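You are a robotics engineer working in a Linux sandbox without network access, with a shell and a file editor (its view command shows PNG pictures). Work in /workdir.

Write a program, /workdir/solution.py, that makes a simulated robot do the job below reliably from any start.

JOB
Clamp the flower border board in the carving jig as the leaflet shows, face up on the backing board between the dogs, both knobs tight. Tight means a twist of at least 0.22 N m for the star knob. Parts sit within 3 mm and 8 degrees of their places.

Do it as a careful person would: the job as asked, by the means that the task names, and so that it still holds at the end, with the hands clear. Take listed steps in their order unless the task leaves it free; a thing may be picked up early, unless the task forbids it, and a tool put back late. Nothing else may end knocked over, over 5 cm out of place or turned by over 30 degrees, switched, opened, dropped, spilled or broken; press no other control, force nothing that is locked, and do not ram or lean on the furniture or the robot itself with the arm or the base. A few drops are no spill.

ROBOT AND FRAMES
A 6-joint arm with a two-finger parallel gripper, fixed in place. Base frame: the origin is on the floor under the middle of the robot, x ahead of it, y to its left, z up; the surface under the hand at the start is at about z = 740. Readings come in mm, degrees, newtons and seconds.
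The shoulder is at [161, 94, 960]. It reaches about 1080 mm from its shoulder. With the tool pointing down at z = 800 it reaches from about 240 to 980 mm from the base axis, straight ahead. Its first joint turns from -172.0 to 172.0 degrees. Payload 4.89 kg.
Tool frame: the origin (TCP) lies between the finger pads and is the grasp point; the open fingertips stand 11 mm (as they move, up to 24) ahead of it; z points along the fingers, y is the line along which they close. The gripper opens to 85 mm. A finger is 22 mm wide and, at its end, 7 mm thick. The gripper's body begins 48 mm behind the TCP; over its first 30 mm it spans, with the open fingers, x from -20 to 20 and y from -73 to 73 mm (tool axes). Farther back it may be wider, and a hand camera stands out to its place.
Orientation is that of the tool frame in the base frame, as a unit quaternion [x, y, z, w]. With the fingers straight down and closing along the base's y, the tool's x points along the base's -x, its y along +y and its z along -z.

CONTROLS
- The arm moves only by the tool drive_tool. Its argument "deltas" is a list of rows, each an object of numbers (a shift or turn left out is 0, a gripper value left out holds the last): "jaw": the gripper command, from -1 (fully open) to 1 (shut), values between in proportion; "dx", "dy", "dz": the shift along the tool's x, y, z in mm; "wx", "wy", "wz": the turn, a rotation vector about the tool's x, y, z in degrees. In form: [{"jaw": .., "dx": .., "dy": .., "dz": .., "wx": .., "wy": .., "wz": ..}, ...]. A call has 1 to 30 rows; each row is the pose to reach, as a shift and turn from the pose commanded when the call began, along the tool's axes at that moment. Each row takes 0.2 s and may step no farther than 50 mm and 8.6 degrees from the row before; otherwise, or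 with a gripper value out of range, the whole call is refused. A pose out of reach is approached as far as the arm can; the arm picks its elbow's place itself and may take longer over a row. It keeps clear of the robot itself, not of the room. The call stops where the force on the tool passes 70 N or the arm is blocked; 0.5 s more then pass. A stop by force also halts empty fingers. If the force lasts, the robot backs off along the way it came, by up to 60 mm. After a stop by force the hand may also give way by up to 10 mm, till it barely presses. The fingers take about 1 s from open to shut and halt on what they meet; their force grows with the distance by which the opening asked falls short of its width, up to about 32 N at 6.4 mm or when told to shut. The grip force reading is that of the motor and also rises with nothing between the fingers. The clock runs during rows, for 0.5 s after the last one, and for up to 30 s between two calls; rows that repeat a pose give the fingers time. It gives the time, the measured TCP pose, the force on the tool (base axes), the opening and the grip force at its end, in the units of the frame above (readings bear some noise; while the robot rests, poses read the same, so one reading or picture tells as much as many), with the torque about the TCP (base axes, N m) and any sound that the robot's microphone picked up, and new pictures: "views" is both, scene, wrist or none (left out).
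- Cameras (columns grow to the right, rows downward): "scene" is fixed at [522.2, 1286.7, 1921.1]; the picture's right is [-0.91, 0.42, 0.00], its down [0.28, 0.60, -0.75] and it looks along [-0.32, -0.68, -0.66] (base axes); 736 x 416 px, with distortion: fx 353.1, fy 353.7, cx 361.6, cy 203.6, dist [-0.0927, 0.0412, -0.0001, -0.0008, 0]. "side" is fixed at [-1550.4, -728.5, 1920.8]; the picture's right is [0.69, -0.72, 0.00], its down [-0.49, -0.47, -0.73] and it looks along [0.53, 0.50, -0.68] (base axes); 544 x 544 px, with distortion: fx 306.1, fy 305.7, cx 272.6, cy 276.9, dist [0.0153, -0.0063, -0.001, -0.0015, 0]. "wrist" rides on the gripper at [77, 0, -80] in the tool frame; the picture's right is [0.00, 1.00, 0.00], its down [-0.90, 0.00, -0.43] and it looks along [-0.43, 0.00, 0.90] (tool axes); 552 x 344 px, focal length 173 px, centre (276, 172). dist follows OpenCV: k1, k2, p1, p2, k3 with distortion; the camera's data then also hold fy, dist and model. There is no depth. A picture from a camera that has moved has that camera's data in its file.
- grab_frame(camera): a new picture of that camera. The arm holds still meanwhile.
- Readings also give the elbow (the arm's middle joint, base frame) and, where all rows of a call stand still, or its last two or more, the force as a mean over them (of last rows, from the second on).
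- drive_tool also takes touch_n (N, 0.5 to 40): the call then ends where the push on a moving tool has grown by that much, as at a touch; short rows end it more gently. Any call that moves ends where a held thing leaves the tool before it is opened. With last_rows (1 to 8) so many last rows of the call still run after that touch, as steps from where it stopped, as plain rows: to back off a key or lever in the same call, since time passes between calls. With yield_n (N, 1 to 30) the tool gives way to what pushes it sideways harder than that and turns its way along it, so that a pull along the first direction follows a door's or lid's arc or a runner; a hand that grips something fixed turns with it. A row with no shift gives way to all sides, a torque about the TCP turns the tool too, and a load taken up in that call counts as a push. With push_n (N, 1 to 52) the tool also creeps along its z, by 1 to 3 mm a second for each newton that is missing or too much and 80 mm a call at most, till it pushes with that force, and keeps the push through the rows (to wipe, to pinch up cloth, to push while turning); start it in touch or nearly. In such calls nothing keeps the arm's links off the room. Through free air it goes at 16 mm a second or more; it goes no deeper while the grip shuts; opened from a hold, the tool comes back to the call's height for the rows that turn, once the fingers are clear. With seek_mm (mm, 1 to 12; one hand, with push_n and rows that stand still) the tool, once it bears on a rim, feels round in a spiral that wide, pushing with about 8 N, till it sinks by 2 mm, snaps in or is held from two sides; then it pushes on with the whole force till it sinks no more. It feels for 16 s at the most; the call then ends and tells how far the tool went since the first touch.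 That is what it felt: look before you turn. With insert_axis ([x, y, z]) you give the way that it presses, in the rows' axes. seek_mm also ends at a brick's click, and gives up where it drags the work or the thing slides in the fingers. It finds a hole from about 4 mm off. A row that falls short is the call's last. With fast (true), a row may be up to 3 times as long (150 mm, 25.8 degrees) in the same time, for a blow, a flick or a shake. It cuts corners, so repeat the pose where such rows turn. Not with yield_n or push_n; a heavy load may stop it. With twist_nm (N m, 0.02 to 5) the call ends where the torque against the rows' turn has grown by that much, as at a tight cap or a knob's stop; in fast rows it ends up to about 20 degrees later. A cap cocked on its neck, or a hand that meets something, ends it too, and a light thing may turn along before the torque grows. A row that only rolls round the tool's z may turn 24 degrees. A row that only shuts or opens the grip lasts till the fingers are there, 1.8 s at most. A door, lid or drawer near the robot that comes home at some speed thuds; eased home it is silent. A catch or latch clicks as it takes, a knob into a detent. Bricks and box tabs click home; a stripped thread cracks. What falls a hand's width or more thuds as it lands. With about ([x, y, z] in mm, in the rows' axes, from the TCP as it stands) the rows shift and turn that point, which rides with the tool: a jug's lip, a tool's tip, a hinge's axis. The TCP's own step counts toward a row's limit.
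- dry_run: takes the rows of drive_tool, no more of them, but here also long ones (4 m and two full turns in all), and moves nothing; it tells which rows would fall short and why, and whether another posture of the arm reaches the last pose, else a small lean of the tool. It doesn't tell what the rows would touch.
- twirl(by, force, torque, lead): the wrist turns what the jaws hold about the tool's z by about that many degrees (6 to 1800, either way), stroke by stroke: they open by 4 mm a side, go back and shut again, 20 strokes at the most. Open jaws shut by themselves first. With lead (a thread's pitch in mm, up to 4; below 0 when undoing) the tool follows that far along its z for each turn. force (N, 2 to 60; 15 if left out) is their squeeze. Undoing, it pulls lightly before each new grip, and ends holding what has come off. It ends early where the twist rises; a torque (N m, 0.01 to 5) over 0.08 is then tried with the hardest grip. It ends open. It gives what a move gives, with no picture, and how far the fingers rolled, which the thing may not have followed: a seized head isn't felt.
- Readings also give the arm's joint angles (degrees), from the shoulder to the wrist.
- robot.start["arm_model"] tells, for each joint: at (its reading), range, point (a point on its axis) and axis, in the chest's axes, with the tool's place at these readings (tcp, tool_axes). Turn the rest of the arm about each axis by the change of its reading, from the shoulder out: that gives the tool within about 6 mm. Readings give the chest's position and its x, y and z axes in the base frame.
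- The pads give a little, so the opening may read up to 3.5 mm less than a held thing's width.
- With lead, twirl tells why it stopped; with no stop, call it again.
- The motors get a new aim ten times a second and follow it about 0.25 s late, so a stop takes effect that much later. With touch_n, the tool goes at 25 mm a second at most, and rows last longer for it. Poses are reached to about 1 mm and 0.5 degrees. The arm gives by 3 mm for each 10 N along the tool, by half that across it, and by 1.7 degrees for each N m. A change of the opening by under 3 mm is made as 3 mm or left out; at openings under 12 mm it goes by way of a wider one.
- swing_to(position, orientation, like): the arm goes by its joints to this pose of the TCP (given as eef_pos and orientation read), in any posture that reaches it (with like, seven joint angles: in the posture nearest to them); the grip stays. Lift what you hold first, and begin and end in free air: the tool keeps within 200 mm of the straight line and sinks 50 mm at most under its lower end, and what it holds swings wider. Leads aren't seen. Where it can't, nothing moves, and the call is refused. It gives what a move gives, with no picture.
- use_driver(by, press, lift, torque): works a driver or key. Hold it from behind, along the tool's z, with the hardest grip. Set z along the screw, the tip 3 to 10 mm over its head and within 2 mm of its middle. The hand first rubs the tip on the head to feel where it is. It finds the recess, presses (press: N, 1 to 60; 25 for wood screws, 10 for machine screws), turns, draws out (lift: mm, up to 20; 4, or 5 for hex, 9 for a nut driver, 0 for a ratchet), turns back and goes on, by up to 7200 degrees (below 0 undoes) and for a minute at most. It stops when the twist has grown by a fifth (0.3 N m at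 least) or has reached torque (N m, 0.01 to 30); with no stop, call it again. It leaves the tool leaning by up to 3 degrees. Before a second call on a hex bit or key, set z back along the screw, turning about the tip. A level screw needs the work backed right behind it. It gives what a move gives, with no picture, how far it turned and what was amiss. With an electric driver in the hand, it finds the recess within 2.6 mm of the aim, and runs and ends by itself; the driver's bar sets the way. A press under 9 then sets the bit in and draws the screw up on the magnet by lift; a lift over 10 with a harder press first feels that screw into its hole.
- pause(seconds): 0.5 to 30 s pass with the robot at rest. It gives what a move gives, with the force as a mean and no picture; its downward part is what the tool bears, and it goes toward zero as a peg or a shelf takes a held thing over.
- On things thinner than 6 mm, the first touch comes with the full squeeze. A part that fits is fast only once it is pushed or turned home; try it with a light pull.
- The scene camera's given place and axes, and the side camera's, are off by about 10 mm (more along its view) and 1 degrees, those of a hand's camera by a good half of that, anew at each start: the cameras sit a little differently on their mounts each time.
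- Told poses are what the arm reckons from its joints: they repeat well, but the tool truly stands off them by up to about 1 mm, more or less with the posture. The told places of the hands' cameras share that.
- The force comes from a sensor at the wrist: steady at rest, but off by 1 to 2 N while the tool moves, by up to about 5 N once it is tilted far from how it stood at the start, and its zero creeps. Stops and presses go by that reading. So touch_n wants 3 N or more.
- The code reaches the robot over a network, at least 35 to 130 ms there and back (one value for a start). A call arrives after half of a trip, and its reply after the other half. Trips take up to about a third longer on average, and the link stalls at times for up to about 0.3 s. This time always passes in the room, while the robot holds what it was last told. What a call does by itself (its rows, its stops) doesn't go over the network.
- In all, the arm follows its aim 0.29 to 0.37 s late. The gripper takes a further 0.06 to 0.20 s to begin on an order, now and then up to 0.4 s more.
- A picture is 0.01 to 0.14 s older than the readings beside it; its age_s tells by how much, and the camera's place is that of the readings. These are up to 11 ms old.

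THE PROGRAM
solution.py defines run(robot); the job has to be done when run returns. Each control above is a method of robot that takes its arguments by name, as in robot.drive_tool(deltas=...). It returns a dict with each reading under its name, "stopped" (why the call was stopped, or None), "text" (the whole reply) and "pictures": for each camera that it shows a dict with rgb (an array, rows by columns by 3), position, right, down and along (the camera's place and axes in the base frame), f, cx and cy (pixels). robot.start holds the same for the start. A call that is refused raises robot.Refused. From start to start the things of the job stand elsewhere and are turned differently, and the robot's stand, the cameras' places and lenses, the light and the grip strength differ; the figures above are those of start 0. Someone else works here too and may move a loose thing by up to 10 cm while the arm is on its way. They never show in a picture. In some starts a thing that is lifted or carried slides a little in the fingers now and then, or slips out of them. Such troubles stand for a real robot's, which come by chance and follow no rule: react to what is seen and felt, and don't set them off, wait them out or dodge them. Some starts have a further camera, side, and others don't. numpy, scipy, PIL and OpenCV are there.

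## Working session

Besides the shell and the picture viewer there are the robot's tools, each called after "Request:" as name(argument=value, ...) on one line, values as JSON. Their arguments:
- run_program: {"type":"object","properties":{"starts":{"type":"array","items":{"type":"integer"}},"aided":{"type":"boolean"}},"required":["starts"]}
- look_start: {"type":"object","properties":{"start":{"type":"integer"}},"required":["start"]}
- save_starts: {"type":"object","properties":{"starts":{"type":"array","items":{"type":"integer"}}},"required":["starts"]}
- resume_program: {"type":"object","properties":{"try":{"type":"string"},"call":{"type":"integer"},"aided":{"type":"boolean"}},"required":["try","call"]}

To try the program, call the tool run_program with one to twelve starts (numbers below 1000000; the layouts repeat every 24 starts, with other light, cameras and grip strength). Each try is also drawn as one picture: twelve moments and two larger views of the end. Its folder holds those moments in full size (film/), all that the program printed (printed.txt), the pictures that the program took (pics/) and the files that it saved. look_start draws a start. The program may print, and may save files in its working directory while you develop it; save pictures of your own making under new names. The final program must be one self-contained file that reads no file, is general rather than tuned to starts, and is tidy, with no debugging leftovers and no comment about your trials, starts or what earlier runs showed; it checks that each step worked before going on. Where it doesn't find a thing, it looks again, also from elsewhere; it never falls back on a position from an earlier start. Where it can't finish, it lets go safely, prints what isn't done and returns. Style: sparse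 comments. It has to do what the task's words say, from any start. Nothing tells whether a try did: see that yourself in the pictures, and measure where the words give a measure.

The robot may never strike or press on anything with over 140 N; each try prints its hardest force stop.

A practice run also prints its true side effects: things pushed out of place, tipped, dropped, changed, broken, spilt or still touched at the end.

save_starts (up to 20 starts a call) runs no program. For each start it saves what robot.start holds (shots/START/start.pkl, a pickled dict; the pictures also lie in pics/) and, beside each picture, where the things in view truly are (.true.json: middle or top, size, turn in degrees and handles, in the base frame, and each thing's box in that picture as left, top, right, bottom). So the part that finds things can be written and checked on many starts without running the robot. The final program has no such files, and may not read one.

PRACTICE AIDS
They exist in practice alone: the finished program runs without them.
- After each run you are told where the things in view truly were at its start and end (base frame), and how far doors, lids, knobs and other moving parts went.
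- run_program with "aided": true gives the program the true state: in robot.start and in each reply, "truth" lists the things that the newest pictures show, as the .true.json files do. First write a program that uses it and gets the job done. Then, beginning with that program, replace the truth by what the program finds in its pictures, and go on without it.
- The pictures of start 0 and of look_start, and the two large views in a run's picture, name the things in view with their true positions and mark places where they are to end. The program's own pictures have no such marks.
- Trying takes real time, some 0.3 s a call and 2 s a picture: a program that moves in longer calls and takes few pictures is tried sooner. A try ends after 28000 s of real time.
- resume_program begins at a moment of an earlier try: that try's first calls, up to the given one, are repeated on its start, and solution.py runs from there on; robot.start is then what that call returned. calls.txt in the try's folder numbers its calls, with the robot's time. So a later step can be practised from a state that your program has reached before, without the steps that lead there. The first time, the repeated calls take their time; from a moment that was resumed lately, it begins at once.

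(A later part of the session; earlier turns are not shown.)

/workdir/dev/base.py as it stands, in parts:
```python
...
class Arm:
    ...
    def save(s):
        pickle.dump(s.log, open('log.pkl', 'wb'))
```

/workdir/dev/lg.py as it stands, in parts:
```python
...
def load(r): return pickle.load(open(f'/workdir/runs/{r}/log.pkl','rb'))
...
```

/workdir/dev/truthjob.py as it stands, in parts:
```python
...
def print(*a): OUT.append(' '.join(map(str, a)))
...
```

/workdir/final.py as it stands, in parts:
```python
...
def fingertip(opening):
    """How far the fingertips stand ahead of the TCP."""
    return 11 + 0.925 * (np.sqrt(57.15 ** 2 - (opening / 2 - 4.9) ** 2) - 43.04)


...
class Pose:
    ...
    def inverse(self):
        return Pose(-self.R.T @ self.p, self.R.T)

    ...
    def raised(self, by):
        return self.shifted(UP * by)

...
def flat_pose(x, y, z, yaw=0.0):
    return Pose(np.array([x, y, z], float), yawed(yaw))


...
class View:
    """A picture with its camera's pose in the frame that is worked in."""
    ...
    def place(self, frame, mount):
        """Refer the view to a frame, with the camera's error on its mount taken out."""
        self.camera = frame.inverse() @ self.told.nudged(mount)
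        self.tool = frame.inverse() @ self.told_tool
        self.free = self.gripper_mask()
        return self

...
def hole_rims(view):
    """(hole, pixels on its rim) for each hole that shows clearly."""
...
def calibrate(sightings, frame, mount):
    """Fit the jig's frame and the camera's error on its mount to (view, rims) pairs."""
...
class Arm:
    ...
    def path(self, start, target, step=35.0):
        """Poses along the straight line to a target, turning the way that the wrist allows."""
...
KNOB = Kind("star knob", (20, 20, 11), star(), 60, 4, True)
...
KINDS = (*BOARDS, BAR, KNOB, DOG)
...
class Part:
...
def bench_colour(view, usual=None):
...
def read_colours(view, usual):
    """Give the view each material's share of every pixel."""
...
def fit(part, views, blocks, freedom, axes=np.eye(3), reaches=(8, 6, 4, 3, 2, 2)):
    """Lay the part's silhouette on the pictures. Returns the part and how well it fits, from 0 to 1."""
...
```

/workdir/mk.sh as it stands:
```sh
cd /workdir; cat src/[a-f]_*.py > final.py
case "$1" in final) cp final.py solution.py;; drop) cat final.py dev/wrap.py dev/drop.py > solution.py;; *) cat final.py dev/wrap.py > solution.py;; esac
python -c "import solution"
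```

```bash
cd /workdir && cat src/d_model.py
```

```text
# ---------------------------------------------------------------- things and grasps

@dataclass
class Block:
    """A box, or a cylinder along its z, that the hand has to keep off."""
    pose: Pose
    half: tuple
    round: bool = False

    def distance(self, points):
        local = self.pose.inverse()(points)
        if self.round:
            local = np.stack([np.hypot(local[..., 0], local[..., 1]), 0 * local[..., 0], local[..., 2]], -1)
        outside = abs(local) - self.half
        return np.linalg.norm(np.maximum(outside, 0), axis=-1) + np.minimum(outside.max(-1), 0)

    def hides(self, eye, points):
        start, ends = self.pose.inverse()(eye), self.pose.inverse()(points)
        rays = np.where(abs(ends - start) < 1e-6, 1e-6, ends - start)
        half = np.array(self.half) - 0.7
        low, high = (-half - start) / rays, (half - start) / rays
        enter, leave = np.minimum(low, high).max(-1), np.maximum(low, high).min(-1)
        return (enter < leave) & (enter < 1) & (leave > 0)


def block(x0, x1, y0, y1, z0, z1):
    return Block(flat_pose((x0 + x1) / 2, (y0 + y1) / 2, (z0 + z1) / 2),
                 (abs(x1 - x0) / 2, abs(y1 - y0) / 2, (z1 - z0) / 2))


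FIXTURE = [block(-2000, 300, -450, 330, BENCH - 60, BENCH),
           block(-PLATE[0], PLATE[0], -PLATE[1], PLATE[1], BENCH - 20, 0),
           block(RACK_X - 18, RACK_X + 18, RACK_Y - 108, RACK_Y + 108, BENCH - 20, 0)]
for end in (-1, 1):
    FIXTURE += [block(end * 134, end * 158, -21, 21, -5, 36),
                block(end * 134, end * 158, 15, 21, 30, 42), block(end * 134, end * 158, -21, -15, 30, 42),
                Block(flat_pose(end * STUD_X, 0, STUD_TOP / 2), (4, 4, STUD_TOP / 2), True)]


def disc(radius, z, x=0.0, y=0.0, count=24):
    angles = np.linspace(0, 2 * np.pi, count, endpoint=False)
    return np.c_[x + radius * np.cos(angles), y + radius * np.sin(angles), np.full(count, float(z))]


def slab(length, width, height):
    return [corners(-length / 2, length / 2, -width / 2, width / 2, -height / 2, height / 2)]


def star():
    lobes = [np.r_[disc(6, -2, x, y, 12), disc(6, 10, x, y, 12)] for x, y, _ in disc(13.4, 0, count=6)]
    return [np.r_[disc(9, -11), disc(9, 11)], np.r_[disc(16, -2), disc(16, 10)], *lobes]


@dataclass(eq=False)
class Kind:
    """A kind of part: its frame is in its middle, with z up as it sits in the jig."""
    name: str
    half: tuple
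    pieces: list
    period: int
    grip_height: float = 0.0
    round: bool = False


DOG = Kind("bench dog", (12, 12, 25), [np.r_[disc(12, -5), disc(12, 22), disc(9.5, 25)],
                                       np.r_[disc(7, -25), disc(7, -5)]], 30, 10, True)
BACKING = Kind("backing board", (110, 28, 8), slab(220, 56, 16), 180)
FLOWER = Kind("flower board", (110, 28, 10), slab(220, 56, 20), 180)
BAR = Kind("clamp bar", (30, 14, 8), slab(60, 28, 16), 180)
KNOB = Kind("star knob", (20, 20, 11), star(), 60, 4, True)
BOARDS = (FLOWER, BACKING)
KINDS = (*BOARDS, BAR, KNOB, DOG)


@dataclass(eq=False)
class Part:
    kind: Kind
    pose: Pose

    @property
    def block(self):
        return Block(self.pose, self.kind.half, self.kind.round)

    @property
    def points(self):
        return self.pose(np.concatenate(self.kind.pieces))

    @property
    def surface(self):
        x, y, z = self.kind.half
        if not self.kind.round:
            return self.pose(shell(-x, x, -y, y, -z, z, 8))
        points = np.concatenate(self.kind.pieces)
        return self.pose(np.r_[points, (points[:24] + points[24:48]) / 2])

    @property
    def bottom(self):
        return self.points[:, 2].min()

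    def turned(self, x, y, z):
        return Part(self.kind, self.pose.nudged([0, 0, 0, x, y, z]))


def shell(x0, x1, y0, y1, z0, z1, step):
    axes = [np.linspace(a, b, int(np.ceil(abs(b - a) / step)) + 1) for a, b in ((x0, x1), (y0, y1), (z0, z1))]
    points = np.stack(np.meshgrid(*axes, indexing="ij"), -1)
    outer = np.ones(points.shape[:3], bool)
    outer[1:-1, 1:-1, 1:-1] = False
    return points[outer]


@lru_cache
def hand_points(opening):
    """Points on the gripper, the wrist and the camera, in the tool frame."""
    half, tip = opening / 2, fingertip(opening)
    finger = np.r_[shell(-11, 11, half, half + 7.5, tip - 38, tip, 5.5),
                   shell(-8, 8, half + 7, half + 14, tip - 45, tip - 12, 6),
                   shell(-15, 15, half, half + 34, tip - 62, tip - 42, 8),
                   shell(-20, 20, 0, 58 + 0.18 * opening, -80, -48, 10)]
    body = [disc(42 if z > -150 else 50, z) for z in range(-75, -300, -15)]
    return np.concatenate([finger, finger * [1, -1, 1], *body, shell(45, 102, -28, 28, -115, -66, 9)])


def clearance(points, blocks):
    return min((float(each.distance(points).min()) for each in blocks), default=np.inf)


def is_clear(points, blocks, margin):
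    return all(each.distance(points).min() > margin for each in blocks)


@dataclass
class Grasp:
    held: Pose
    width: float
    opening: float

    def tool(self, pose):
        """The tool's pose with the held part at a pose."""
        return pose @ self.held.inverse()


def closing_lines(kind):
    """(line in the part's frame, width along it, cost) for each way to close the jaws on a part."""
    lines = [(sign * line, 2 * half, 40 * (1 - line[1])) for line, half in zip(np.eye(3), kind.half)
             for sign in (1, -1) if half < 35 and (line[2] or not kind.round)]
    if kind is DOG:
        lines += [(line, 24, 0) for line in disc(1, 0, count=12)]
    if kind is KNOB:
        lines += [(line, 40, 40) if index % 2 else (line, 34.4, 0) for index, line in enumerate(disc(1, 0, count=12))]
    return lines


def grasps(part, cramped):
    """Grasps on a part as it lies, the plain and firm ones first."""
    options = []
    depths, gaps = ((6.5, 2, -2, -5), (8, 4)) if cramped else ((8, 6.5, 5, 2), (16, 8))
    asides = (0, 20, -20, 38, -38, 92, -92) if part.kind.half[0] > 50 else (0, 5, -5, 10, -10)
    for line, width, cost in closing_lines(part.kind):
        y = part.pose.R @ line
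        if abs(y[2]) > 0.73:
            continue
        z = (y * y[2] - UP) / np.sqrt(1 - y[2] ** 2)
        plumb = np.c_[np.cross(y, z), y, z]
        middle = part.pose([0, 0, 0 if line[2] else part.kind.grip_height])
        cost += 60 * abs(y[2]) + abs(wrap(heading(plumb[:, 0]) - 90)) / 16
        for tilt in (0, -12, 12, -20, 20, -28, 30, -40, -50, -60):
            axes = plumb @ turn([0, -tilt, 0])
            reach = 10 * np.cos(np.radians(tilt)) + 11 * abs(np.sin(np.radians(tilt)))
            tcp = middle - z * reach - axes[:, 2] * (fingertip(width) - 10)
            for depth, aside, gap in itertools.product(depths, asides, gaps):
                if abs(aside) == 10 and abs(tilt) < 25:
                    continue
                tool = Pose(tcp + z * depth + plumb[:, 0] * aside, axes)
                awkward = 1.2 * abs(tilt) + 0.9 * (8 - depth) ** 2 + 9 * abs(aside) ** 0.5 + 1.5 * (16 - gap)
                options.append((cost + awkward, Grasp(tool.inverse() @ part.pose, width, width + gap)))
    return [grasp for _, grasp in sorted(options, key=lambda option: option[0])]
```

```bash
cd /workdir && sed -n 1,140p src/e_see.py
```

```text
# ---------------------------------------------------------------- seeing the parts

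# Lit and shaded colour of each material, as shades relative to the bench.
PALETTE = {"bench": [(0.02, 0.0, 0.2), (0.0, 0.0, -0.7)],
           "worn bench": [(0.14, 0.04, 0.35), (0.07, 0.02, 0.0)],
           "plate": [(0.29, 0.13, 0.6), (0.35, 0.22, -0.35)],
           "paper": [(0.05, -0.24, 1.0), (0.05, -0.2, 0.4)],
           BACKING: [(0.2, 0.04, 0.87), (0.26, 0.15, 0.0)],
           FLOWER: [(0.6, 0.14, 0.3), (0.73, 0.42, -0.65)],
           BAR: [(0.57, 0.28, 0.42), (0.72, 0.6, -0.65)],
           DOG: [(0.39, -0.04, 0.0), (0.46, 0.08, -0.85)],
           KNOB: [(0.06, -0.22, -0.25), (0.09, -0.17, -1.2)]}
SPREAD, DOG_SPREAD = np.float32([[0.06, 0.05, 0.16], [0.1, 0.06, 0.18]])
ON_BENCH = np.array([15.0, 15, 0, 0, 0, 15])
ON_STUD = np.array([2.0, 2, 10, 0, 0, 15])
ANYHOW = np.array([15.0, 15, 10, 15, 15, 15])


def bench_colour(view, usual=None):
    places = grid(np.arange(-450, 270, 8), np.arange(-140, 220, 8), BENCH)
    pixels = view.project(places)
    bare = view.sees(pixels) & ((abs(places[..., 0]) > 180) | (abs(places[..., 1]) > 105))
    colours = shades(view.sample(view.smooth, pixels))[bare]
    if usual is not None:
        colours = colours[(abs(colours - usual) < [0.1, 0.08, 0.5]).all(1)]
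    return np.median(colours, 0) if len(colours) > 60 else usual


def read_colours(view, usual):
    """Give the view each material's share of every pixel."""
    colours = shades(view.smooth) - np.float32(bench_colour(view, usual))
    weights = {}
    for material, ends in PALETTE.items():
        spread = DOG_SPREAD if material is DOG else SPREAD
        lit, shaded = np.float32(ends) / spread
        off, line = colours / spread - lit, shaded - lit
        off -= np.clip(off @ line / (line @ line), 0, 1)[..., None] * line
        weights[material] = (1 + (off ** 2).sum(-1) / 6) ** -4
    total = sum(weights.values()) + 0.01
    like = {material: weight / total for material, weight in weights.items()}
    view.like = like | {FLOWER: like[FLOWER] + 0.6 * like[BAR], BAR: like[BAR] + 0.3 * like[FLOWER]}
    return view


def outline(part, view, blocks):
    """Visible points of the silhouette in the part's frame, their normals in the picture, and the visible share."""
    if view.camera.inverse()(part.points)[:, 2].min() < 10:
        return np.zeros((0, 3)), np.zeros((0, 2)), 0.0
    pieces, hulls = part.kind.pieces, []
    if not part.kind.round:
        upper = abs(part.pose.R[2]).argmax()
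        pieces = pieces + [pieces[0][pieces[0][:, upper] * part.pose.R[2, upper] > 0]]
    for piece in pieces:
        pixels = view.project(part.pose(piece))
        order = cv2.convexHull(np.float32(pixels), returnPoints=False)[:, 0]
        sides = np.roll(pixels[order], -1, 0) - pixels[order]
        normals = sides[:, ::-1] * [1, -1] / np.maximum(np.linalg.norm(sides, axis=1, keepdims=True), 1e-9)
        hulls.append((piece[order], normals, (normals * pixels[order]).sum(1)))
    found = []
    for ring, normals, _ in hulls:
        sides = np.roll(ring, -1, 0) - ring
        lengths = np.linalg.norm(sides, axis=1)
        stations = np.arange(0.7, lengths.sum(), 1.4 + part.kind.half[0] / 50)
        side = np.searchsorted(np.cumsum(lengths), stations)
        points = ring[side] + sides[side] * (1 - (np.cumsum(lengths)[side] - stations) / lengths[side])[:, None]
        pixels = view.project(part.pose(points))
        outer = np.all([(pixels @ edges.T - limits).max(1) > -0.05 for _, edges, limits in hulls], 0)
        found.append(np.c_[points, normals[side]][outer | (not part.kind.round)])
    points, normals = np.split(np.concatenate(found), [3], 1)
    places = part.pose(points)
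    pixels = view.project(places)
    visible = view.sees(pixels + 2 * normals) & view.sees(pixels - 2 * normals)
    for each in blocks:
        visible &= ~each.hides(view.camera.p, places)
    return points[visible], normals[visible], float(visible.mean())


def edge_offsets(view, kind, pixels, normals, reach):
    """How far along each normal the part's edge shows, and how clearly."""
    steps = np.arange(-reach - 2, reach + 2.1, 0.5)
    lines = pixels[:, None] + normals[:, None] * steps[:, None]
    colours, like = view.sample(view.smooth, lines), view.sample(view.like[kind], lines)
    change = colours[:, 6:-2] - colours[:, 2:-6]
    change = np.linalg.norm(change - 0.5 * change.mean(2, keepdims=True), axis=2)
    change *= 25 / (20 + colours.mean((1, 2)))[:, None]
    strength = change * (0.05 + like[:, :-8]) * (1 - 0.75 * like[:, 8:]) * view.sees(lines[:, 4:-4])
    steps = steps[4:-4]
    peak = steps[(np.sqrt(strength) * np.exp(-0.5 * (steps / reach) ** 2)).argmax(1)]
    near = abs(steps - peak[:, None]) < 1.6
    weight = np.maximum(change - 0.6 * (change * near).max(1, keepdims=True), 0) * near + 1e-9
    return weight @ steps / weight.sum(1), np.clip((strength * near).max(1) / 2, 0, 1)


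def fit(part, views, blocks, freedom, axes=np.eye(3), reaches=(8, 6, 4, 3, 2, 2)):
    """Lay the part's silhouette on the pictures. Returns the part and how well it fits, from 0 to 1."""
    def moved(x):
        shift, spin = (x[:6] * freedom).reshape(2, 3) @ axes.T
        if part.kind is DOG:
            spin -= part.pose.R[:, 2] * (part.pose.R[:, 2] @ spin)
        return Pose(part.pose.p + shift, turn(spin) @ part.pose.R)

    x, agreement = np.zeros(7), 0.0
    for reach in reaches:
        pose, rows, says, fills, shown = moved(x), [], [], [], 0.0
        trials = [moved(x + 1e-3 * unit) for unit in np.eye(7)[:6]]
        for view in views:
            points, normals, share = outline(Part(part.kind, pose), view, blocks)
            if len(points) > 8:
                pixels = view.project(pose(points))
                slopes = [((view.project(trial(points)) - pixels) * normals).sum(1) / 1e-3 for trial in trials]
                rows.append(np.c_[np.transpose(slopes), np.full(len(points), 0.2),
                                  np.transpose(edge_offsets(view, part.kind, pixels, normals, reach))])
                says.append(1 / np.maximum((normals @ normals.T > 0.7).sum(1), 10))
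                fills.append(view.sample(view.like[part.kind], view.project(pose(points * 0.7))[None])[0])
                shown += share
        if not rows:
            return part, 0.0
        slopes, offsets, clarity = np.split(np.concatenate(rows), [7, 8], 1)
        offsets, clarity, step = offsets[:, 0] - 0.2 * x[6], clarity[:, 0], np.zeros(7)
        for _ in range(4):
            weight = clarity / (1 + ((offsets - slopes @ step) / (0.3 * reach)) ** 2) ** 1.5 * 2 / reach
            step = np.linalg.solve(slopes.T * weight @ slopes + np.eye(7), slopes.T * weight @ offsets - x)
        x += step
        agreement = (np.average(clarity / (1 + (offsets - slopes @ step) ** 4), weights=np.concatenate(says))
                     * min(1, shown / 0.35) * min(1, np.concatenate(fills).mean() / 0.55))
    return Part(part.kind, moved(x)), float(agreement)


def fit_lengthwise(part, view, blocks):
    """How well a long part fits at best when it is shifted along its length."""
    guesses = [part.pose.nudged([by, 0, 0, 0, 0, 0]) for by in np.linspace(-1, 1, 22) * part.kind.half[0]]
    return max(fit(Part(part.kind, guess), [view], blocks, ON_BENCH)[1] for guess in guesses)


def rests(kind):
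    """Ways in which a part can lie or lean on a level top, the right way up first."""
    side, end, over = turn([90, 0, 0]), turn([0, 90, 0]), turn([180, 0, 0])
    others = {DOG: [end, over], KNOB: [turn([0, 48, 0]), end, over], BAR: [side, end]}
```

```bash
cd /workdir && echo "--- slides seen"; grep -B1 -H "check_grip () = True" runs/0[3-5]*/out.txt | cut -c1-190 | grep -v '^--' | tail -50; echo "--- drops"; grep -H "held thing left" runs/0[3-5]*/out.txt | cut -c1-150 | tail -40; echo; ls runs/*/out.txt | wc -l; ls dev
```

```text
--- slides seen
runs/046_start201/out.txt-    fit check_grip q0.93 [-0.2, 0.0, 2.6] [0.0, -0.4, -0.1]
runs/046_start201/out.txt:174 t243 L63 check_grip () = True G[-0.4, 0.0, 15.5]w28/44 
runs/046_start206/out.txt-    fit check_grip q0.78 [-0.1, 1.0, 1.0] [2.9, 0.0, 0.0]
runs/046_start206/out.txt:86 t158 L31 check_grip () = True G[1.2, 0.0, 24.3]w24/40 
runs/046_start208/out.txt-    fit check_grip q0.70 [0.6, 1.0, 2.1] [0.1, 0.5, 0.1]
runs/046_start208/out.txt:399 t768 L123 check_grip () = True G[5.3, -0.0, 17.5]w40/56 
runs/047_start209/out.txt-    fit check_grip q0.97 [0.0, -0.0, -3.9] [0.0, -0.0, 0.0]
runs/047_start209/out.txt:237 t346 L85 check_grip () = True G[-0.2, 0.0, 16.9]w56/72 
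runs/047_start209/out.txt-    fit check_grip q0.89 [-0.6, -0.0, -2.6] [0.0, 0.2, -0.1]
runs/047_start209/out.txt:267 t383 L96 check_grip () = True G[1.1, 0.0, 21.2]w28/44 
runs/047_start216/out.txt-    fit check_grip q0.93 [-0.0, -0.3, -3.6] [-0.0, -0.0, -0.0]
runs/047_start216/out.txt:140 t212 L49 check_grip () = True G[0.2, 0.0, 17.3]w56/72 
runs/059_start1018/out.txt-    fit check_grip q0.93 [0.0, -0.0, -2.6] [0.0, 0.0, -0.2]
runs/059_start1018/out.txt:113 t165 L38 check_grip () = True G[0.0, 0.0, 17.4]w56/72 
runs/059_start3006/out.txt-    fit check_grip q0.98 [-0.0, 0.4, -2.6] [0.3, 0.0, 0.2]
runs/059_start3006/out.txt:287 t606 L89 check_grip () = True G[0.1, 0.0, 20.8]w34.4/50.4 
--- drops
runs/037_start107/out.txt:      > 125 drive_tool 191.9 ['heard: thud', 'stopped in row 5: the held thing left the tool; the commanded pose is now the 
runs/040_start107/out.txt:      > 112 drive_tool 168.9 ['stopped in row 4: the held thing left the tool; the commanded pose is now the measured one']
runs/040_start118/out.txt:      > 138 drive_tool 193.5 ['stopped in row 5: the held thing left the tool; the commanded pose is now the measured one']
runs/046_start207/out.txt:      > 208 drive_tool 302.5 ['stopped in row 5: the held thing left the tool; the commanded pose is now the measured one']
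runs/046_start208/out.txt:      > 173 drive_tool 253.7 ['stopped in row 4: the held thing left the tool; the commanded pose is now the measured one']
runs/046_start208/out.txt:      > 276 drive_tool 423.0 ['stopped in row 5: the held thing left the tool; the commanded pose is now the measured one']
runs/047_start209/out.txt:      > 209 drive_tool 294.3 ['stopped in row 5: the held thing left the tool; the commanded pose is now the measured one']
runs/047_start215/out.txt:      > 139 drive_tool 235.0 ['stopped in row 4: the held thing left the tool; the commanded pose is now the measured one']
runs/059_start2554/out.txt:      > 77 drive_tool 125.0 ['stopped in row 8: the held thing left the tool; the commanded pose is now the measured one']
runs/059_start2554/out.txt:      > 155 drive_tool 282.6 ['stopped in row 1: the held thing left the tool; the commanded pose is now the measured one']

114
S.pkl
ba0.py
ba1.py
base.py
c2.py
cal12.pkl
col.py
drop.py
ed.py
ev.py
exp.py
fm.py
lg.py
lib.py
m.py
mkexp.py
ov.py
res.py
st.py
sum.sh
t1.py
t10.py
t11.py
t12.py
t13.py
t14.py
t2.py
t3.py
t4.py
t5.py
t6.py
t7.py
t8.py
t9.py
tr.py
truthjob.py
wrap.py
```

```bash
cd /workdir && ls runs/062_start5016/pics runs/063_start5016/pics && python3 - <<'EOF'
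from PIL import Image
import glob
ims=[Image.open(sorted(glob.glob(f'runs/{r}_start5016/pics/*wrist.png'))[-1]).convert('RGB').crop((176,120,376,300)).resize((800,720),Image.LANCZOS) for r in ('062','063')]
s=Image.new('RGB',(1600,720)); s.paste(ims[0],(0,0)); s.paste(ims[1],(800,0)); s.save('/tmp/slid.png')
EOF
```

```text
runs/062_start5016/pics:
333_wrist.json
333_wrist.png
334_scene.json
334_scene.png

runs/063_start5016/pics:
334_wrist.json
334_wrist.png
335_scene.json
335_scene.png
```

View /tmp/slid.png

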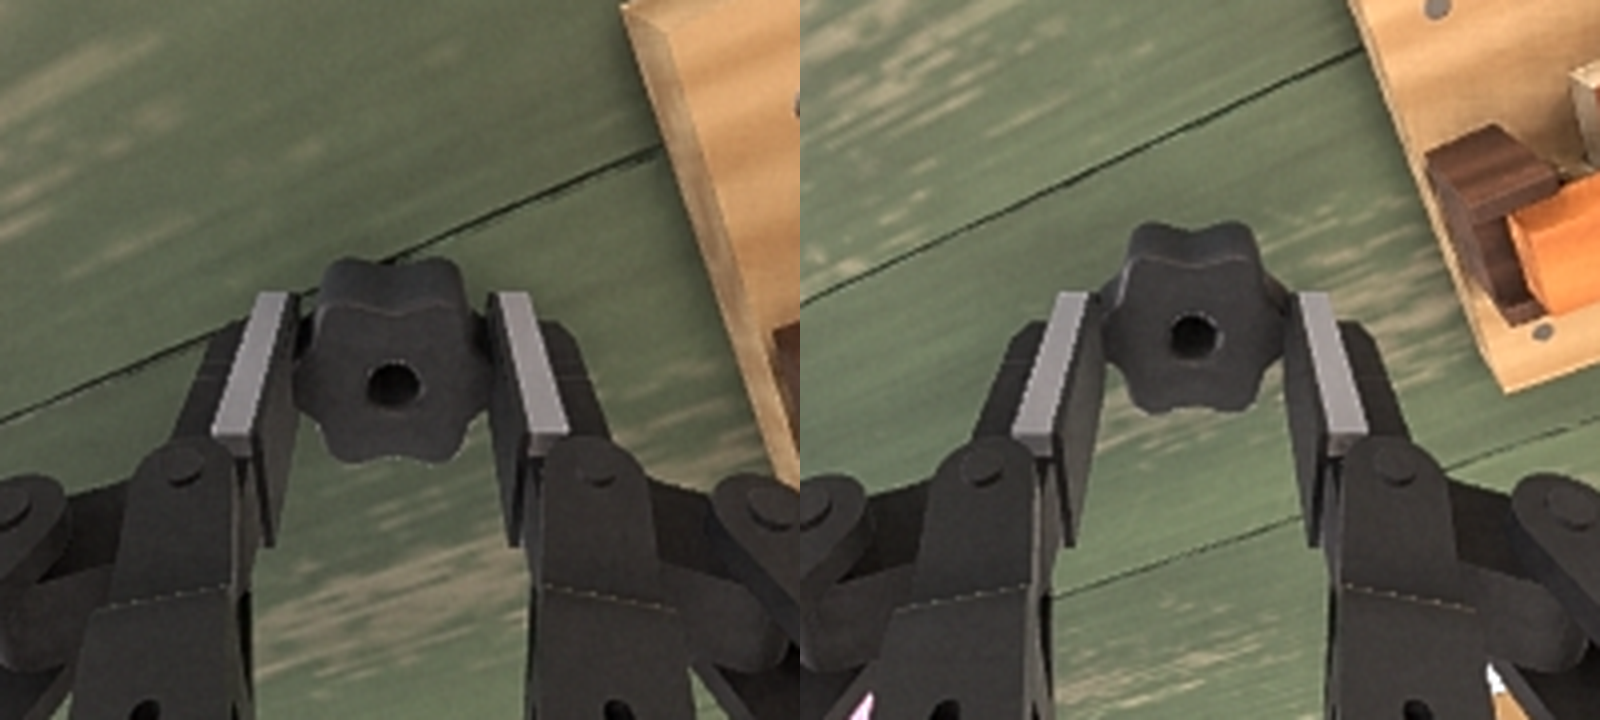

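```bash
cd /workdir && cat dev/lg.py dev/sum.sh dev/drop.py; sed -n 1,75p src/b_view.py; grep -n "^def " src/b_view.py; cat runs/063_start5016/pics/334_wrist.json; ls runs/*/log.pkl | wc -l; nproc
```

```text
import pickle,sys,numpy as np,cv2,glob
def load(r): return pickle.load(open(f'/workdir/runs/{r}/log.pkl','rb'))
def sheet(ims,cols,path,k=1,rot=False):
    ims=[cv2.resize(i,None,fx=k,fy=k,interpolation=cv2.INTER_CUBIC) if k!=1 else i for i in ims]
    h=max(i.shape[0] for i in ims);w=max(i.shape[1] for i in ims)
    rows=(len(ims)+cols-1)//cols;out=np.zeros((rows*h,cols*w,3),np.uint8)
    for n,i in enumerate(ims): out[n//cols*h:n//cols*h+i.shape[0],n%cols*w:n%cols*w+i.shape[1]]=i
    cv2.imwrite(path,out[...,::-1])
def lab(im,s):
    im=im.copy();cv2.putText(im,s,(4,14),0,.5,(255,255,0),1);return im
for r in "$@"; do echo == $r; grep 'False\|= None\|wring\|knob_pose (\|> .*\(drive\|stopped\)\|put_aside\|Trace\|cpu' /workdir/runs/$r/out.txt | grep -v 'twirl\|check_grip\|first touch' | cut -c1-170 | sed 's/survey () = None.*\(cpu[0-9]*\)/survey \1/'; grep 'fit ' /workdir/runs/$r/out.txt | awk '{q=substr($3,2)+0; if ($2!="knob_pose" && (!($2 in m) || q<m[$2])) m[$2]=q} END {for (k in m) printf "%s %.2f  ", k, m[k]; print ""}'; done


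DROP = {DOG: 0.3, BACKING: 0.6, FLOWER: 0.6, BAR: 0.5, KNOB: 0.7}
ST = {}
_drive = Arm.drive
def drive(arm, rows, opening=None, **options):
    j = JOB[0]
    if ST.get('job') is not j: ST.update(job=j, rng=np.random.default_rng(int(arm.robot.start['pictures']['wrist']['rgb'].sum())), done=set())
    if j.load and TAG[0] == 'lower' and len(j.placed) not in ST['done'] and not options and np.hypot(*(arm.tool.R @ rows[-1][:3])[:2]) > 60:
        ST['done'].add(len(j.placed))
        if ST['rng'].random() < DROP[j.load]:
            k = int(ST['rng'].integers(0, len(rows) - 1))
            deltas = [dict(zip(ROW_KEYS, map(float, row))) for row in rows[:k + 3]]
            for d in deltas[k:]: d['jaw'] = 1 - (arm.opening + 14) / 42.5
            arm.reply = arm.robot.drive_tool(deltas=deltas)
            arm.set_jaws(0)
            say('FORCED DROP', j.load.name, short(arm.tool), k, len(rows))
            return 'left'
    return _drive(arm, rows, opening, **options)
Arm.drive = drive
def skip(s, step): s.tight[step] = 0.0; return True
Job.tighten = skip
_survey = Job.survey
def survey(s, *a, **k):
    n = len(LOG); _survey(s, *a, **k); seen = []
    for l in LOG[n:]:
        for t in l['truth'] or []:
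            p = s.arm.frame.inverse()(t['centre'])
            if t['name'].split()[-1] in ('dog', 'board', 'bar', 'knob') and t['name'] in ('bench dog', 'pale backing board', 'flower border board', 'clamp bar', 'star knob') and all(np.linalg.norm(p - q) > 3 for q in seen):
                seen.append(p)
                d = min(np.linalg.norm(p - q.pose.p) for q in s.parts)
                if d > 2.5 or t['tilt'] > 3: say('   TRUE', t['name'], p.round(0).tolist(), 'tilt', t['tilt'], 'off %.1f' % d)
Job.survey = survey
# ---------------------------------------------------------------- pictures

class View:
    """A picture with its camera's pose in the frame that is worked in."""

    def __init__(self, picture, tool=None, opening=85.0):
        self.rgb = np.ascontiguousarray(picture["rgb"])
        axes = np.array([picture[key] for key in ("right", "down", "along")], float).T
        self.told = Pose(np.array(picture["position"], float), Rotation.from_matrix(axes).as_matrix())
        self.told_tool = tool
        self.camera, self.tool = self.told, tool
        self.opening = opening
        self.focal = np.array([picture["f"], picture.get("fy", picture["f"])], float)
        self.centre = np.array([picture["cx"], picture["cy"]], float)
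        self.dist = picture.get("dist")
        self.height, self.width = self.rgb.shape[:2]
        self.smooth = cv2.GaussianBlur(self.rgb.astype(np.float32), (0, 0), 0.6)
        self.free = self.gripper_mask()

    def place(self, frame, mount):
        """Refer the view to a frame, with the camera's error on its mount taken out."""
        self.camera = frame.inverse() @ self.told.nudged(mount)
        self.tool = frame.inverse() @ self.told_tool
        self.free = self.gripper_mask()
        return self

    def project(self, points, camera=None):
        local = (camera or self.camera).inverse()(points)
        xy = local[..., :2] / np.maximum(local[..., 2:], 1e-3)
        if self.dist is not None:
            r2 = np.minimum((xy ** 2).sum(-1, keepdims=True), 2.5)
            xy = xy * (1 + self.dist[0] * r2 + self.dist[1] * r2 ** 2)
        return xy * self.focal + self.centre

    def on_plane(self, pixels, z, camera=None):
        camera = camera or self.camera
        xy = (np.asarray(pixels, float) - self.centre) / self.focal
        rays = np.concatenate([xy, np.ones_like(xy[..., :1])], -1) @ camera.R.T
        return camera.p + rays * ((z - camera.p[2]) / np.minimum(rays[..., 2], -1e-6))[..., None]

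    def gripper_mask(self):
        free = np.ones((self.height, self.width), np.uint8)
        if self.tool is None:
            return free
        half, tip = self.opening / 2, fingertip(self.opening)
        slack = 6.0 if self.camera is self.told else 0.7
        shapes = [corners(-20, 20, -45, 45, -70, -56)]
        for side in ([1, 1, 1], [1, -1, 1]):
            shapes += [corners(-11, 11, half - slack, half + 7.5 + slack, tip - 40, tip + slack) * side,
                       corners(-8, 8, half, half + 14 + slack, tip - 45, tip - 12 + slack) * side,
                       np.r_[corners(-15, 15, half, half + 34, tip - 62, tip - 42 + slack),
                             corners(-20, 20, 14, 78, -95, -70)] * side]
        for shape in shapes:
            outline = cv2.convexHull(np.round(self.project(self.tool(shape))).astype(np.int32))
            cv2.fillConvexPoly(free, outline, 0)
        free[int(self.project(self.tool([0, 0, -62]))[1]):] = 0
        return cv2.erode(free, np.ones((3, 3), np.uint8))

    def sees(self, pixels):
        u, v = np.moveaxis(np.round(pixels).astype(int), -1, 0)
        inside = (u > 0) & (v > 0) & (u < self.width - 1) & (v < self.height - 1)
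        return inside & (self.free[np.where(inside, v, 0), np.where(inside, u, 0)] > 0)

    def sample(self, image, pixels):
        where = np.clip(pixels, -9, 9999).astype(np.float32)
        flat = cv2.remap(image, where.reshape(where.shape[0], -1, 2), None, cv2.INTER_LINEAR)
        return flat.reshape(pixels.shape[:-1] + image.shape[2:])


def shades(rgb):
    """Colours as log red/green, log green/blue and log brightness."""
    rgb = np.asarray(rgb, np.float32) + 3
    return np.log(np.stack([rgb[..., 0] / rgb[..., 1], rgb[..., 1] / rgb[..., 2], rgb.mean(-1)], -1))


70:def shades(rgb):
76:def grid(xs, ys, z):
83:def jig_template(yaw, step):
93:def jig_guesses(view, step=6):
128:def ranked_guesses(views):
142:def dark_spots(view):
156:def match_holes(view):
172:def hole_rims(view):
196:def circle_centre(points):
200:def calibrate(sightings, frame, mount):
{"position": [542.2, -204.1, 975.6], "right": [0.9411, 0.3384, 0.0025], "down": [0.3056, -0.8531, 0.423], "along": [0.1452, -0.3972, -0.9062], "f": 172.9, "cx": 276.0, "cy": 172.0, "age_s": 0.025}121
2
```

```bash
cd /workdir && cp -r src src_bak9 && cat > dev/t15.py <<'EOF'
import sys, json, glob, os, pickle
sys.path.insert(0, '/workdir')
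from final import *
from PIL import Image
def pic(p):
    d = json.load(open(p.replace('.png', '.json'))); d['rgb'] = np.array(Image.open(p).convert('RGB')); return d
def told(d): return Pose(np.array(d['position']), Rotation.from_matrix(np.array([d[k] for k in ('right', 'down', 'along')]).T).as_matrix())
p63 = pic('/workdir/runs/063_start5016/pics/334_wrist.png'); p62 = pic('/workdir/runs/062_start5016/pics/333_wrist.png')
tool = Pose(np.array([568.4, -275.6, 895.5]), Rotation.from_quat([0.576, 0.818, 0.003, -0.004]).as_matrix())
seat = tool.inverse() @ told(p63)
def view(d, opening, frame, mount): return View(d, told(d) @ seat.inverse(), opening).place(frame, mount)
frame, mount, seen = flat_pose(767, -158.5, 766, 45), np.zeros(6), []
for n in (5, 8, 10, 14, 17, 21, 24):
    v = view(pic(f'/workdir/runs/061_start5016/pics/{n:03d}_wrist.png'), 85, frame, mount)
    rims = hole_rims(v)
    if len(rims) >= 4:
        seen.append((v, rims)); frame, mount, err = calibrate(seen, frame, mount); print(n, len(rims), err.round(2), mount.round(1))
bench = bench_colour(view(pic('/workdir/runs/061_start5016/pics/027_wrist.png'), 85, frame, mount))
for name, d in (('62', p62), ('63', p63)):
    v = read_colours(view(d, 34.5, frame, mount), bench)
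    if name == '62':
        held = v.tool.inverse() @ frame.inverse() @ flat_pose(569, -276, 776, 140); held.p[1] = 0
        print('held', held.p)
    for by in (0, 4, 6, 8, 12, 16):
        s, m = fit(Part(KNOB, (v.tool @ held).raised(-by)), [v], [], np.array([2, .5, 3, 0, 3, 1]), v.tool.R)
        print(name, by, round(m, 2), ((v.tool.inverse() @ s.pose).p - held.p).round(1))
EOF
python3 dev/t15.py
cat > dev/t16.py <<'EOF'
import sys, glob, pickle
sys.path.insert(0, '/workdir')
from final import *
K = {k.name: k for k in KINDS}
out = []
for f in sorted(glob.glob('/workdir/runs/0[45]*/log.pkl'))[int(sys.argv[1])::2]:
    for i, l in enumerate(pickle.load(open(f, 'rb'))):
        if l['tag'] != 'check_grip' or not l.get('load'): continue
        kind, held = K[l['load'][0]], Pose(*l['load'][1:])
        v = read_colours(View(l['pic'], Pose(*l['tool']), l['opening']).place(Pose(*l['frame']), l['mount']), l['bench'])
        row = []
        for by in (0, 7, 14):
            s, m = fit(Part(kind, (v.tool @ held).raised(-by)), [v], [], np.array([2 * (kind.half[0] < 50), .5, 3, 0, 3, 1]), v.tool.R)
            now = v.tool.inverse() @ s.pose; tip = np.array([0, 0, fingertip(l['opening'])])
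            row.append((m, np.linalg.norm((now(held.inverse()(tip)) - tip)[[0, 2]])))
        out.append((f.split('/')[-2], i, kind.name, row))
pickle.dump(out, open(f'/tmp/t16_{sys.argv[1]}.pkl', 'wb'))
EOF
(OMP_NUM_THREADS=1 python3 dev/t16.py 0 & OMP_NUM_THREADS=1 python3 dev/t16.py 1; wait) 2>&1 | tail -5
python3 - <<'EOF'
import pickle, numpy as np
R = pickle.load(open('/tmp/t16_0.pkl','rb')) + pickle.load(open('/tmp/t16_1.pkl','rb'))
print(len(R))
for k in sorted({r[2] for r in R}):
    A = np.array([r[3] for r in R if r[2]==k])
    print(k, len(A), 'merit0 pct', np.percentile(A[:,0,0],[0,2,10,50]).round(2), 'slide0 pct', np.percentile(A[:,0,1],[50,90,98,100]).round(1))
for r in R:
    a = np.array(r[3]); far = a[:,1] > 5
    if far.any() and a[far,0].max() > a[0,0] - 0.1: print(r[:3], a.round(2).tolist())
EOF
```

```text
528
backing board 52 merit0 pct [0.57 0.6  0.65 0.83] slide0 pct [0.2 0.8 2.5 5.3]
bench dog 217 merit0 pct [0.23 0.37 0.76 0.87] slide0 pct [0.5 1.  4.4 6.6]
clamp bar 103 merit0 pct [0.37 0.6  0.7  0.83] slide0 pct [0.6 1.4 2.5 3.7]
flower board 55 merit0 pct [0.22 0.3  0.66 0.9 ] slide0 pct [0.3 1.8 4.5 4.8]
star knob 101 merit0 pct [0.6  0.67 0.86 0.96] slide0 pct [0.5 1.  2.8 3.9]
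('040_start107', 11, 'bench dog') [[0.91, 0.6], [0.93, 3.09], [0.91, 5.21]]
('040_start107', 48, 'backing board') [[0.85, 5.28], [0.85, 5.32], [0.86, 5.39]]
('040_start107', 59, 'flower board') [[0.72, 4.83], [0.72, 5.06], [0.72, 5.33]]
('041_start121', 28, 'bench dog') [[0.84, 0.68], [0.9, 7.04], [0.88, 12.35]]
('041_start14', 28, 'bench dog') [[0.77, 1.67], [0.86, 7.46], [0.87, 12.4]]
('041_start16', 40, 'bench dog') [[0.46, 0.84], [0.39, 4.8], [0.57, 12.56]]
('041_start16', 66, 'bench dog') [[0.89, 0.48], [0.89, 5.21], [0.56, 14.34]]
('042_start15', 44, 'bench dog') [[0.97, 0.67], [0.97, 5.98], [0.85, 12.33]]
('047_start209', 54, 'flower board') [[0.3, 1.87], [0.29, 7.78], [0.28, 9.56]]
('047_start209', 60, 'flower board') [[0.22, 4.56], [0.27, 7.95], [0.26, 9.56]]
('047_start209', 66, 'flower board') [[0.31, 1.63], [0.3, 7.35], [0.3, 9.34]]
('059_start2554', 65, 'bench dog') [[0.85, 1.16], [0.9, 6.78], [0.74, 13.34]]
('059_start3040', 11, 'bench dog') [[0.91, 0.42], [0.92, 2.42], [0.86, 6.86]]
('041_start15', 22, 'bench dog') [[0.92, 0.45], [0.92, 6.26], [0.85, 12.26]]
('041_start15', 59, 'bench dog') [[0.85, 0.6], [0.93, 6.98], [0.88, 12.24]]
('041_start17', 22, 'bench dog') [[0.93, 0.72], [0.95, 6.42], [0.87, 12.09]]
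('041_start17', 39, 'bench dog') [[0.87, 0.88], [0.91, 6.63], [0.84, 12.42]]
('046_start207', 11, 'bench dog') [[0.89, 0.45], [0.86, 2.97], [0.84, 5.56]]
('046_start207', 23, 'bench dog') [[0.93, 0.64], [0.91, 2.64], [0.89, 5.28]]
('046_start209', 42, 'bench dog') [[0.53, 4.47], [0.54, 7.36], [0.51, 10.29]]
('046_start209', 44, 'bench dog') [[0.32, 1.9], [0.49, 7.39], [0.47, 10.53]]
('046_start209', 46, 'bench dog') [[0.48, 4.16], [0.5, 7.02], [0.47, 9.93]]
('046_start209', 48, 'bench dog') [[0.51, 4.07], [0.5, 7.0], [0.45, 10.07]]
('046_start209', 197, 'bench dog') [[0.64, 6.52], [0.58, 9.07], [0.51, 12.68]]
('046_start209', 199, 'bench dog') [[0.7, 6.55], [0.55, 9.19], [0.48, 12.89]]
('046_start209', 201, 'bench dog') [[0.64, 6.62], [0.56, 9.17], [0.49, 12.88]]
('046_start209', 203, 'bench dog') [[0.63, 6.24], [0.55, 8.88], [0.51, 12.8]]
('046_start209', 253, 'bench dog') [[0.3, 1.04], [0.59, 9.3], [0.6, 12.22]]
('046_start209', 255, 'bench dog') [[0.23, 0.78], [0.55, 9.32], [0.52, 12.35]]
('046_start209', 257, 'bench dog') [[0.27, 0.67], [0.58, 9.13], [0.52, 12.17]]
('046_start209', 259, 'bench dog') [[0.26, 0.67], [0.56, 9.08], [0.54, 12.26]]
('047_start216', 11, 'bench dog') [[0.92, 0.78], [0.92, 2.78], [0.85, 5.24]]
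('047_start222', 11, 'bench dog') [[0.9, 0.77], [0.91, 2.76], [0.89, 5.06]]
('059_start3035', 11, 'bench dog') [[0.93, 0.61], [0.91, 2.55], [0.9, 7.09]]
('059_start3035', 23, 'bench dog') [[0.7, 0.53], [0.72, 1.52], [0.61, 14.2]]Traceback (most recent call last):
  File "/workdir/dev/t15.py", line 17, in <module>
    seen.append((v, rims)); frame, mount, err = calibrate(seen, frame, mount); print(n, len(rims), err.round(2), mount.round(1))
                                                                                                   ^^^^^^^^^
AttributeError: 'float' object has no attribute 'round'
```

```bash
cd /workdir && sed -i 's/err.round(2)/round(err, 2)/' dev/t15.py && python3 dev/t15.py
```

```text
5 8 0.06 [ 0.   0.3 -2.6 -0.2 -0.1 -0.1]
8 8 0.09 [ 1.7  1.9 -1.7 -0.2 -0.  -0. ]
10 8 0.1 [ 1.9  1.7 -1.7 -0.3 -0.2  0.5]
14 5 0.1 [ 1.8  1.8 -2.4 -0.3 -0.1  0.4]
17 8 0.13 [ 1.8  1.4 -2.3 -0.4 -0.2  0.3]
21 8 0.13 [ 1.9  1.6 -2.2 -0.3 -0.2  0.3]
24 8 0.13 [ 1.9  1.5 -2.2 -0.3 -0.2  0.2]
held [-0.36881042  0.         19.91694029]
62 0 0.86 [-0.3 -0.2 -0.1]
62 4 0.89 [-0.7 -0.2  0.4]
62 6 0.87 [-1.  -0.2  0.8]
62 8 0.86 [-1.2 -0.2  1.1]
62 12 0.36 [-2.7 -0.2  7.1]
62 16 0.23 [-2.5 -0.1 14.3]
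63 0 0.94 [ 1.8 -0.2  9.6]
63 4 0.94 [ 1.2 -0.3 10.4]
63 6 0.94 [ 1.  -0.3 10.8]
63 8 0.94 [ 0.7 -0.3 11.2]
63 12 0.94 [ 0.2 -0.3 11.9]
63 16 0.93 [-0.3 -0.3 12.7]
```

```bash
cd /workdir && cat > solution.py <<'EOF'
def run(robot):
    for rows in (22, 3):
        r = robot.drive_tool(deltas=[{"dz": 5.0 * (k + 1)} for k in range(rows)], touch_n=6)
        print(r["eef_pos"], r["gripper_width"], r["stopped"], r["text"].split("\n")[-2:])
        if r["stopped"]:
            break
    robot.drive_tool(deltas=[{"jaw": 1 - 45 / 42.5}])
    robot.drive_tool(deltas=[{"dz": -25.0 * k} for k in (1, 2, 3, 3)])
    r = robot.grab_frame(camera="scene")
    print([t for t in r.get("truth", []) if "knob" in str(t)])
EOF
```

```text
(no output)
```

Request:
resume_program(try="061_start5016", call=291, aided=true)

```text
start 5016: the program ran to its end; ended at 585 s after 4 calls; force stops 0; side effects: none; picture: runs/065_start5016/film.png
truly, at the start (base frame, mm): pale backing board middle [709.0, -13.0, 748.0], turned -138.0 degrees; flower border board middle [526.0, -169.0, 750.0], turned -128.0 degrees; bench dog middle [870.0, 46.0, 771.0], turned 45.0 degrees; bench dog middle [909.0, 8.0, 771.0], turned 45.0 degrees; bench dog middle [947.0, -30.0, 771.0], turned 45.0 degrees; bench dog middle [985.0, -69.0, 771.0], turned 45.0 degrees; clamp bar middle [656.0, -409.0, 748.0], turned 165.0 degrees; clamp bar middle [493.0, -393.0, 748.0], turned 51.0 degrees; star knob middle [568.0, -276.0, 751.0], turned 140.0 degrees; star knob middle [785.0, -336.0, 751.0], turned 80.0 degrees
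truly, at the end (base frame, mm): pale backing board middle [767.0, -158.0, 774.0], turned -135.0 degrees; flower border board middle [767.0, -159.0, 792.0], turned -135.0 degrees; bench dog middle [783.0, -83.0, 771.0], turned 44.0 degrees; bench dog middle [691.0, -175.0, 771.0], turned 46.0 degrees; bench dog middle [750.0, -233.0, 771.0], turned 45.0 degrees; bench dog middle [842.0, -142.0, 771.0], turned 46.0 degrees; clamp bar middle [850.0, -75.0, 810.0], turned -135.0 degrees; clamp bar middle [684.0, -242.0, 810.0], turned 45.0 degrees; star knob middle [546.0, -340.0, 757.0], turned -116.0 degrees; star knob middle [850.0, -75.0, 829.0], turned 88.0 degrees; short petal middle [445.0, -579.0, 748.0], turned -143.0 degrees; long petal middle [491.0, -625.0, 748.0], turned 57.0 degrees; carving jig leaflet middle [953.0, -404.0, 873.0], turned -128.0 degrees; short petal middle [537.0, -671.0, 748.0], turned -124.0 degrees
[568.2, -275.7, 885.9] 0.0 stopped in row 3: the held thing left the tool; the commanded pose is now the measured one ['heard: thud', 'stopped in row 3: the held thing left the tool; the commanded pose is now the measured one']
[{'name': 'star knob', 'centre': [546.0, -340.0, 757.0], 'size': [34.0, 40.0, 22.0], 'yaw': -116.0, 'tilt': 90, 'foot_top_z': [731.0, 783.0]}, {'name': 'star knob', 'centre': [850.0, -75.0, 829.0], 'size': [34.0, 40.0, 22.0], 'yaw': 88.0, 'tilt': 0, 'foot_top_z': [818.0, 840.0]}]
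```

```bash
cd /workdir && sh mk.sh final && md5sum solution.py
```

```text
513bea4fc8d137195a0e5a436f0877a1  solution.py
```

```bash
cd /workdir && cat > /tmp/count.py <<'EOF'
import glob, json, os, numpy as np
from PIL import Image, ImageDraw
ends, extra = [], []
for d in sorted(glob.glob('runs/06[01]_*')):
    js = sorted(glob.glob(d + '/pics/*_wrist.json'), key=lambda p: int(os.path.basename(p).split('_')[0]))
    P = np.array([json.load(open(j))['position'] for j in js])
    A = np.array([json.load(open(j))['along'] for j in js])
    # a survey begins with two pictures at the same height and aim, about 290 mm apart
    s = [i for i in range(len(js) - 1) if abs(P[i, 2] - P[i + 1, 2]) < 6 and A[i] @ A[i + 1] > 0.999
         and 230 < np.linalg.norm(P[i] - P[i + 1]) < 310 and P[i, 2] > 1030]
    n = [int(os.path.basename(js[i]).split('_')[0]) for i in s]
    print(os.path.basename(d), len(s), n, 'pictures between', np.diff(s).tolist())
    if '061' in d and '5016' not in d: ends.append((d, js[s[-1]].replace('.json', '.png')))
W, H = 552, 344
sheet = Image.new('RGB', (W * 3, H * 4))
for i, (d, p) in enumerate(ends):
    im = Image.open(p).convert('RGB').crop((130, 90, 406, 262)).resize((W, H), Image.LANCZOS)
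    ImageDraw.Draw(im).text((4, 4), os.path.basename(d), fill=(255, 255, 0)); sheet.paste(im, (W * (i % 3), H * (i // 3)))
sheet.save('/tmp/sheet061.png')
EOF
python3 /tmp/count.py
```

```text
060_start5004 6 [24, 123, 154, 188, 230, 433] pictures between [26, 11, 11, 14, 16]
060_start5005 7 [24, 30, 131, 163, 194, 237, 447] pictures between [2, 28, 11, 11, 14, 16]
060_start5006 6 [24, 122, 154, 187, 230, 421] pictures between [26, 11, 11, 14, 16]
060_start5007 6 [24, 121, 153, 184, 227, 419] pictures between [26, 11, 11, 14, 16]
060_start5008 6 [24, 121, 153, 184, 227, 420] pictures between [26, 11, 11, 14, 16]
060_start5009 6 [26, 125, 156, 187, 230, 423] pictures between [26, 11, 11, 14, 16]
060_start5010 6 [24, 123, 155, 186, 230, 422] pictures between [26, 11, 11, 14, 16]
060_start5011 6 [24, 121, 153, 184, 227, 411] pictures between [26, 11, 11, 14, 16]
060_start5012 10 [25, 123, 155, 166, 171, 193, 197, 233, 275, 457] pictures between [26, 11, 4, 2, 6, 2, 13, 14, 16]
060_start5013 6 [24, 122, 154, 187, 231, 395] pictures between [26, 11, 11, 14, 16]
060_start5014 6 [24, 122, 154, 185, 228, 440] pictures between [26, 11, 11, 14, 16]
060_start5015 6 [28, 126, 157, 190, 233, 425] pictures between [26, 11, 11, 14, 16]
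061_start5016 27 [24, 123, 154, 185, 196, 201, 250, 338, 342, 380, 384, 421, 425, 461, 466, 502, 506, 544, 549, 584, 588, 626, 631, 660, 665, 701, 705] pictures between [26, 11, 11, 4, 2, 16, 11, 2, 16, 2, 16, 2, 16, 2, 16, 2, 16, 2, 16, 2, 16, 2, 13, 2, 16, 2]
061_start5017 6 [24, 120, 152, 183, 227, 436] pictures between [26, 11, 11, 14, 16]
061_start5018 6 [25, 121, 153, 184, 227, 430] pictures between [26, 11, 11, 14, 16]
061_start5019 6 [24, 122, 154, 185, 229, 421] pictures between [26, 11, 11, 14, 16]
061_start5020 8 [24, 122, 156, 172, 177, 215, 257, 411] pictures between [26, 11, 4, 2, 12, 14, 16]
061_start5021 6 [25, 124, 156, 187, 230, 403] pictures between [26, 11, 11, 14, 16]
061_start5022 8 [24, 30, 133, 164, 169, 218, 260, 414] pictures between [2, 28, 11, 2, 16, 14, 16]
061_start5023 6 [24, 121, 152, 184, 227, 390] pictures between [26, 11, 11, 14, 16]
061_start5024 6 [24, 122, 153, 184, 227, 429] pictures between [26, 11, 11, 14, 16]
061_start5025 6 [24, 122, 153, 185, 232, 387] pictures between [26, 11, 11, 14, 16]
061_start5026 6 [24, 122, 154, 185, 229, 395] pictures between [26, 11, 11, 14, 16]
061_start5027 6 [24, 124, 156, 187, 231, 424] pictures between [26, 11, 11, 14, 16]
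```

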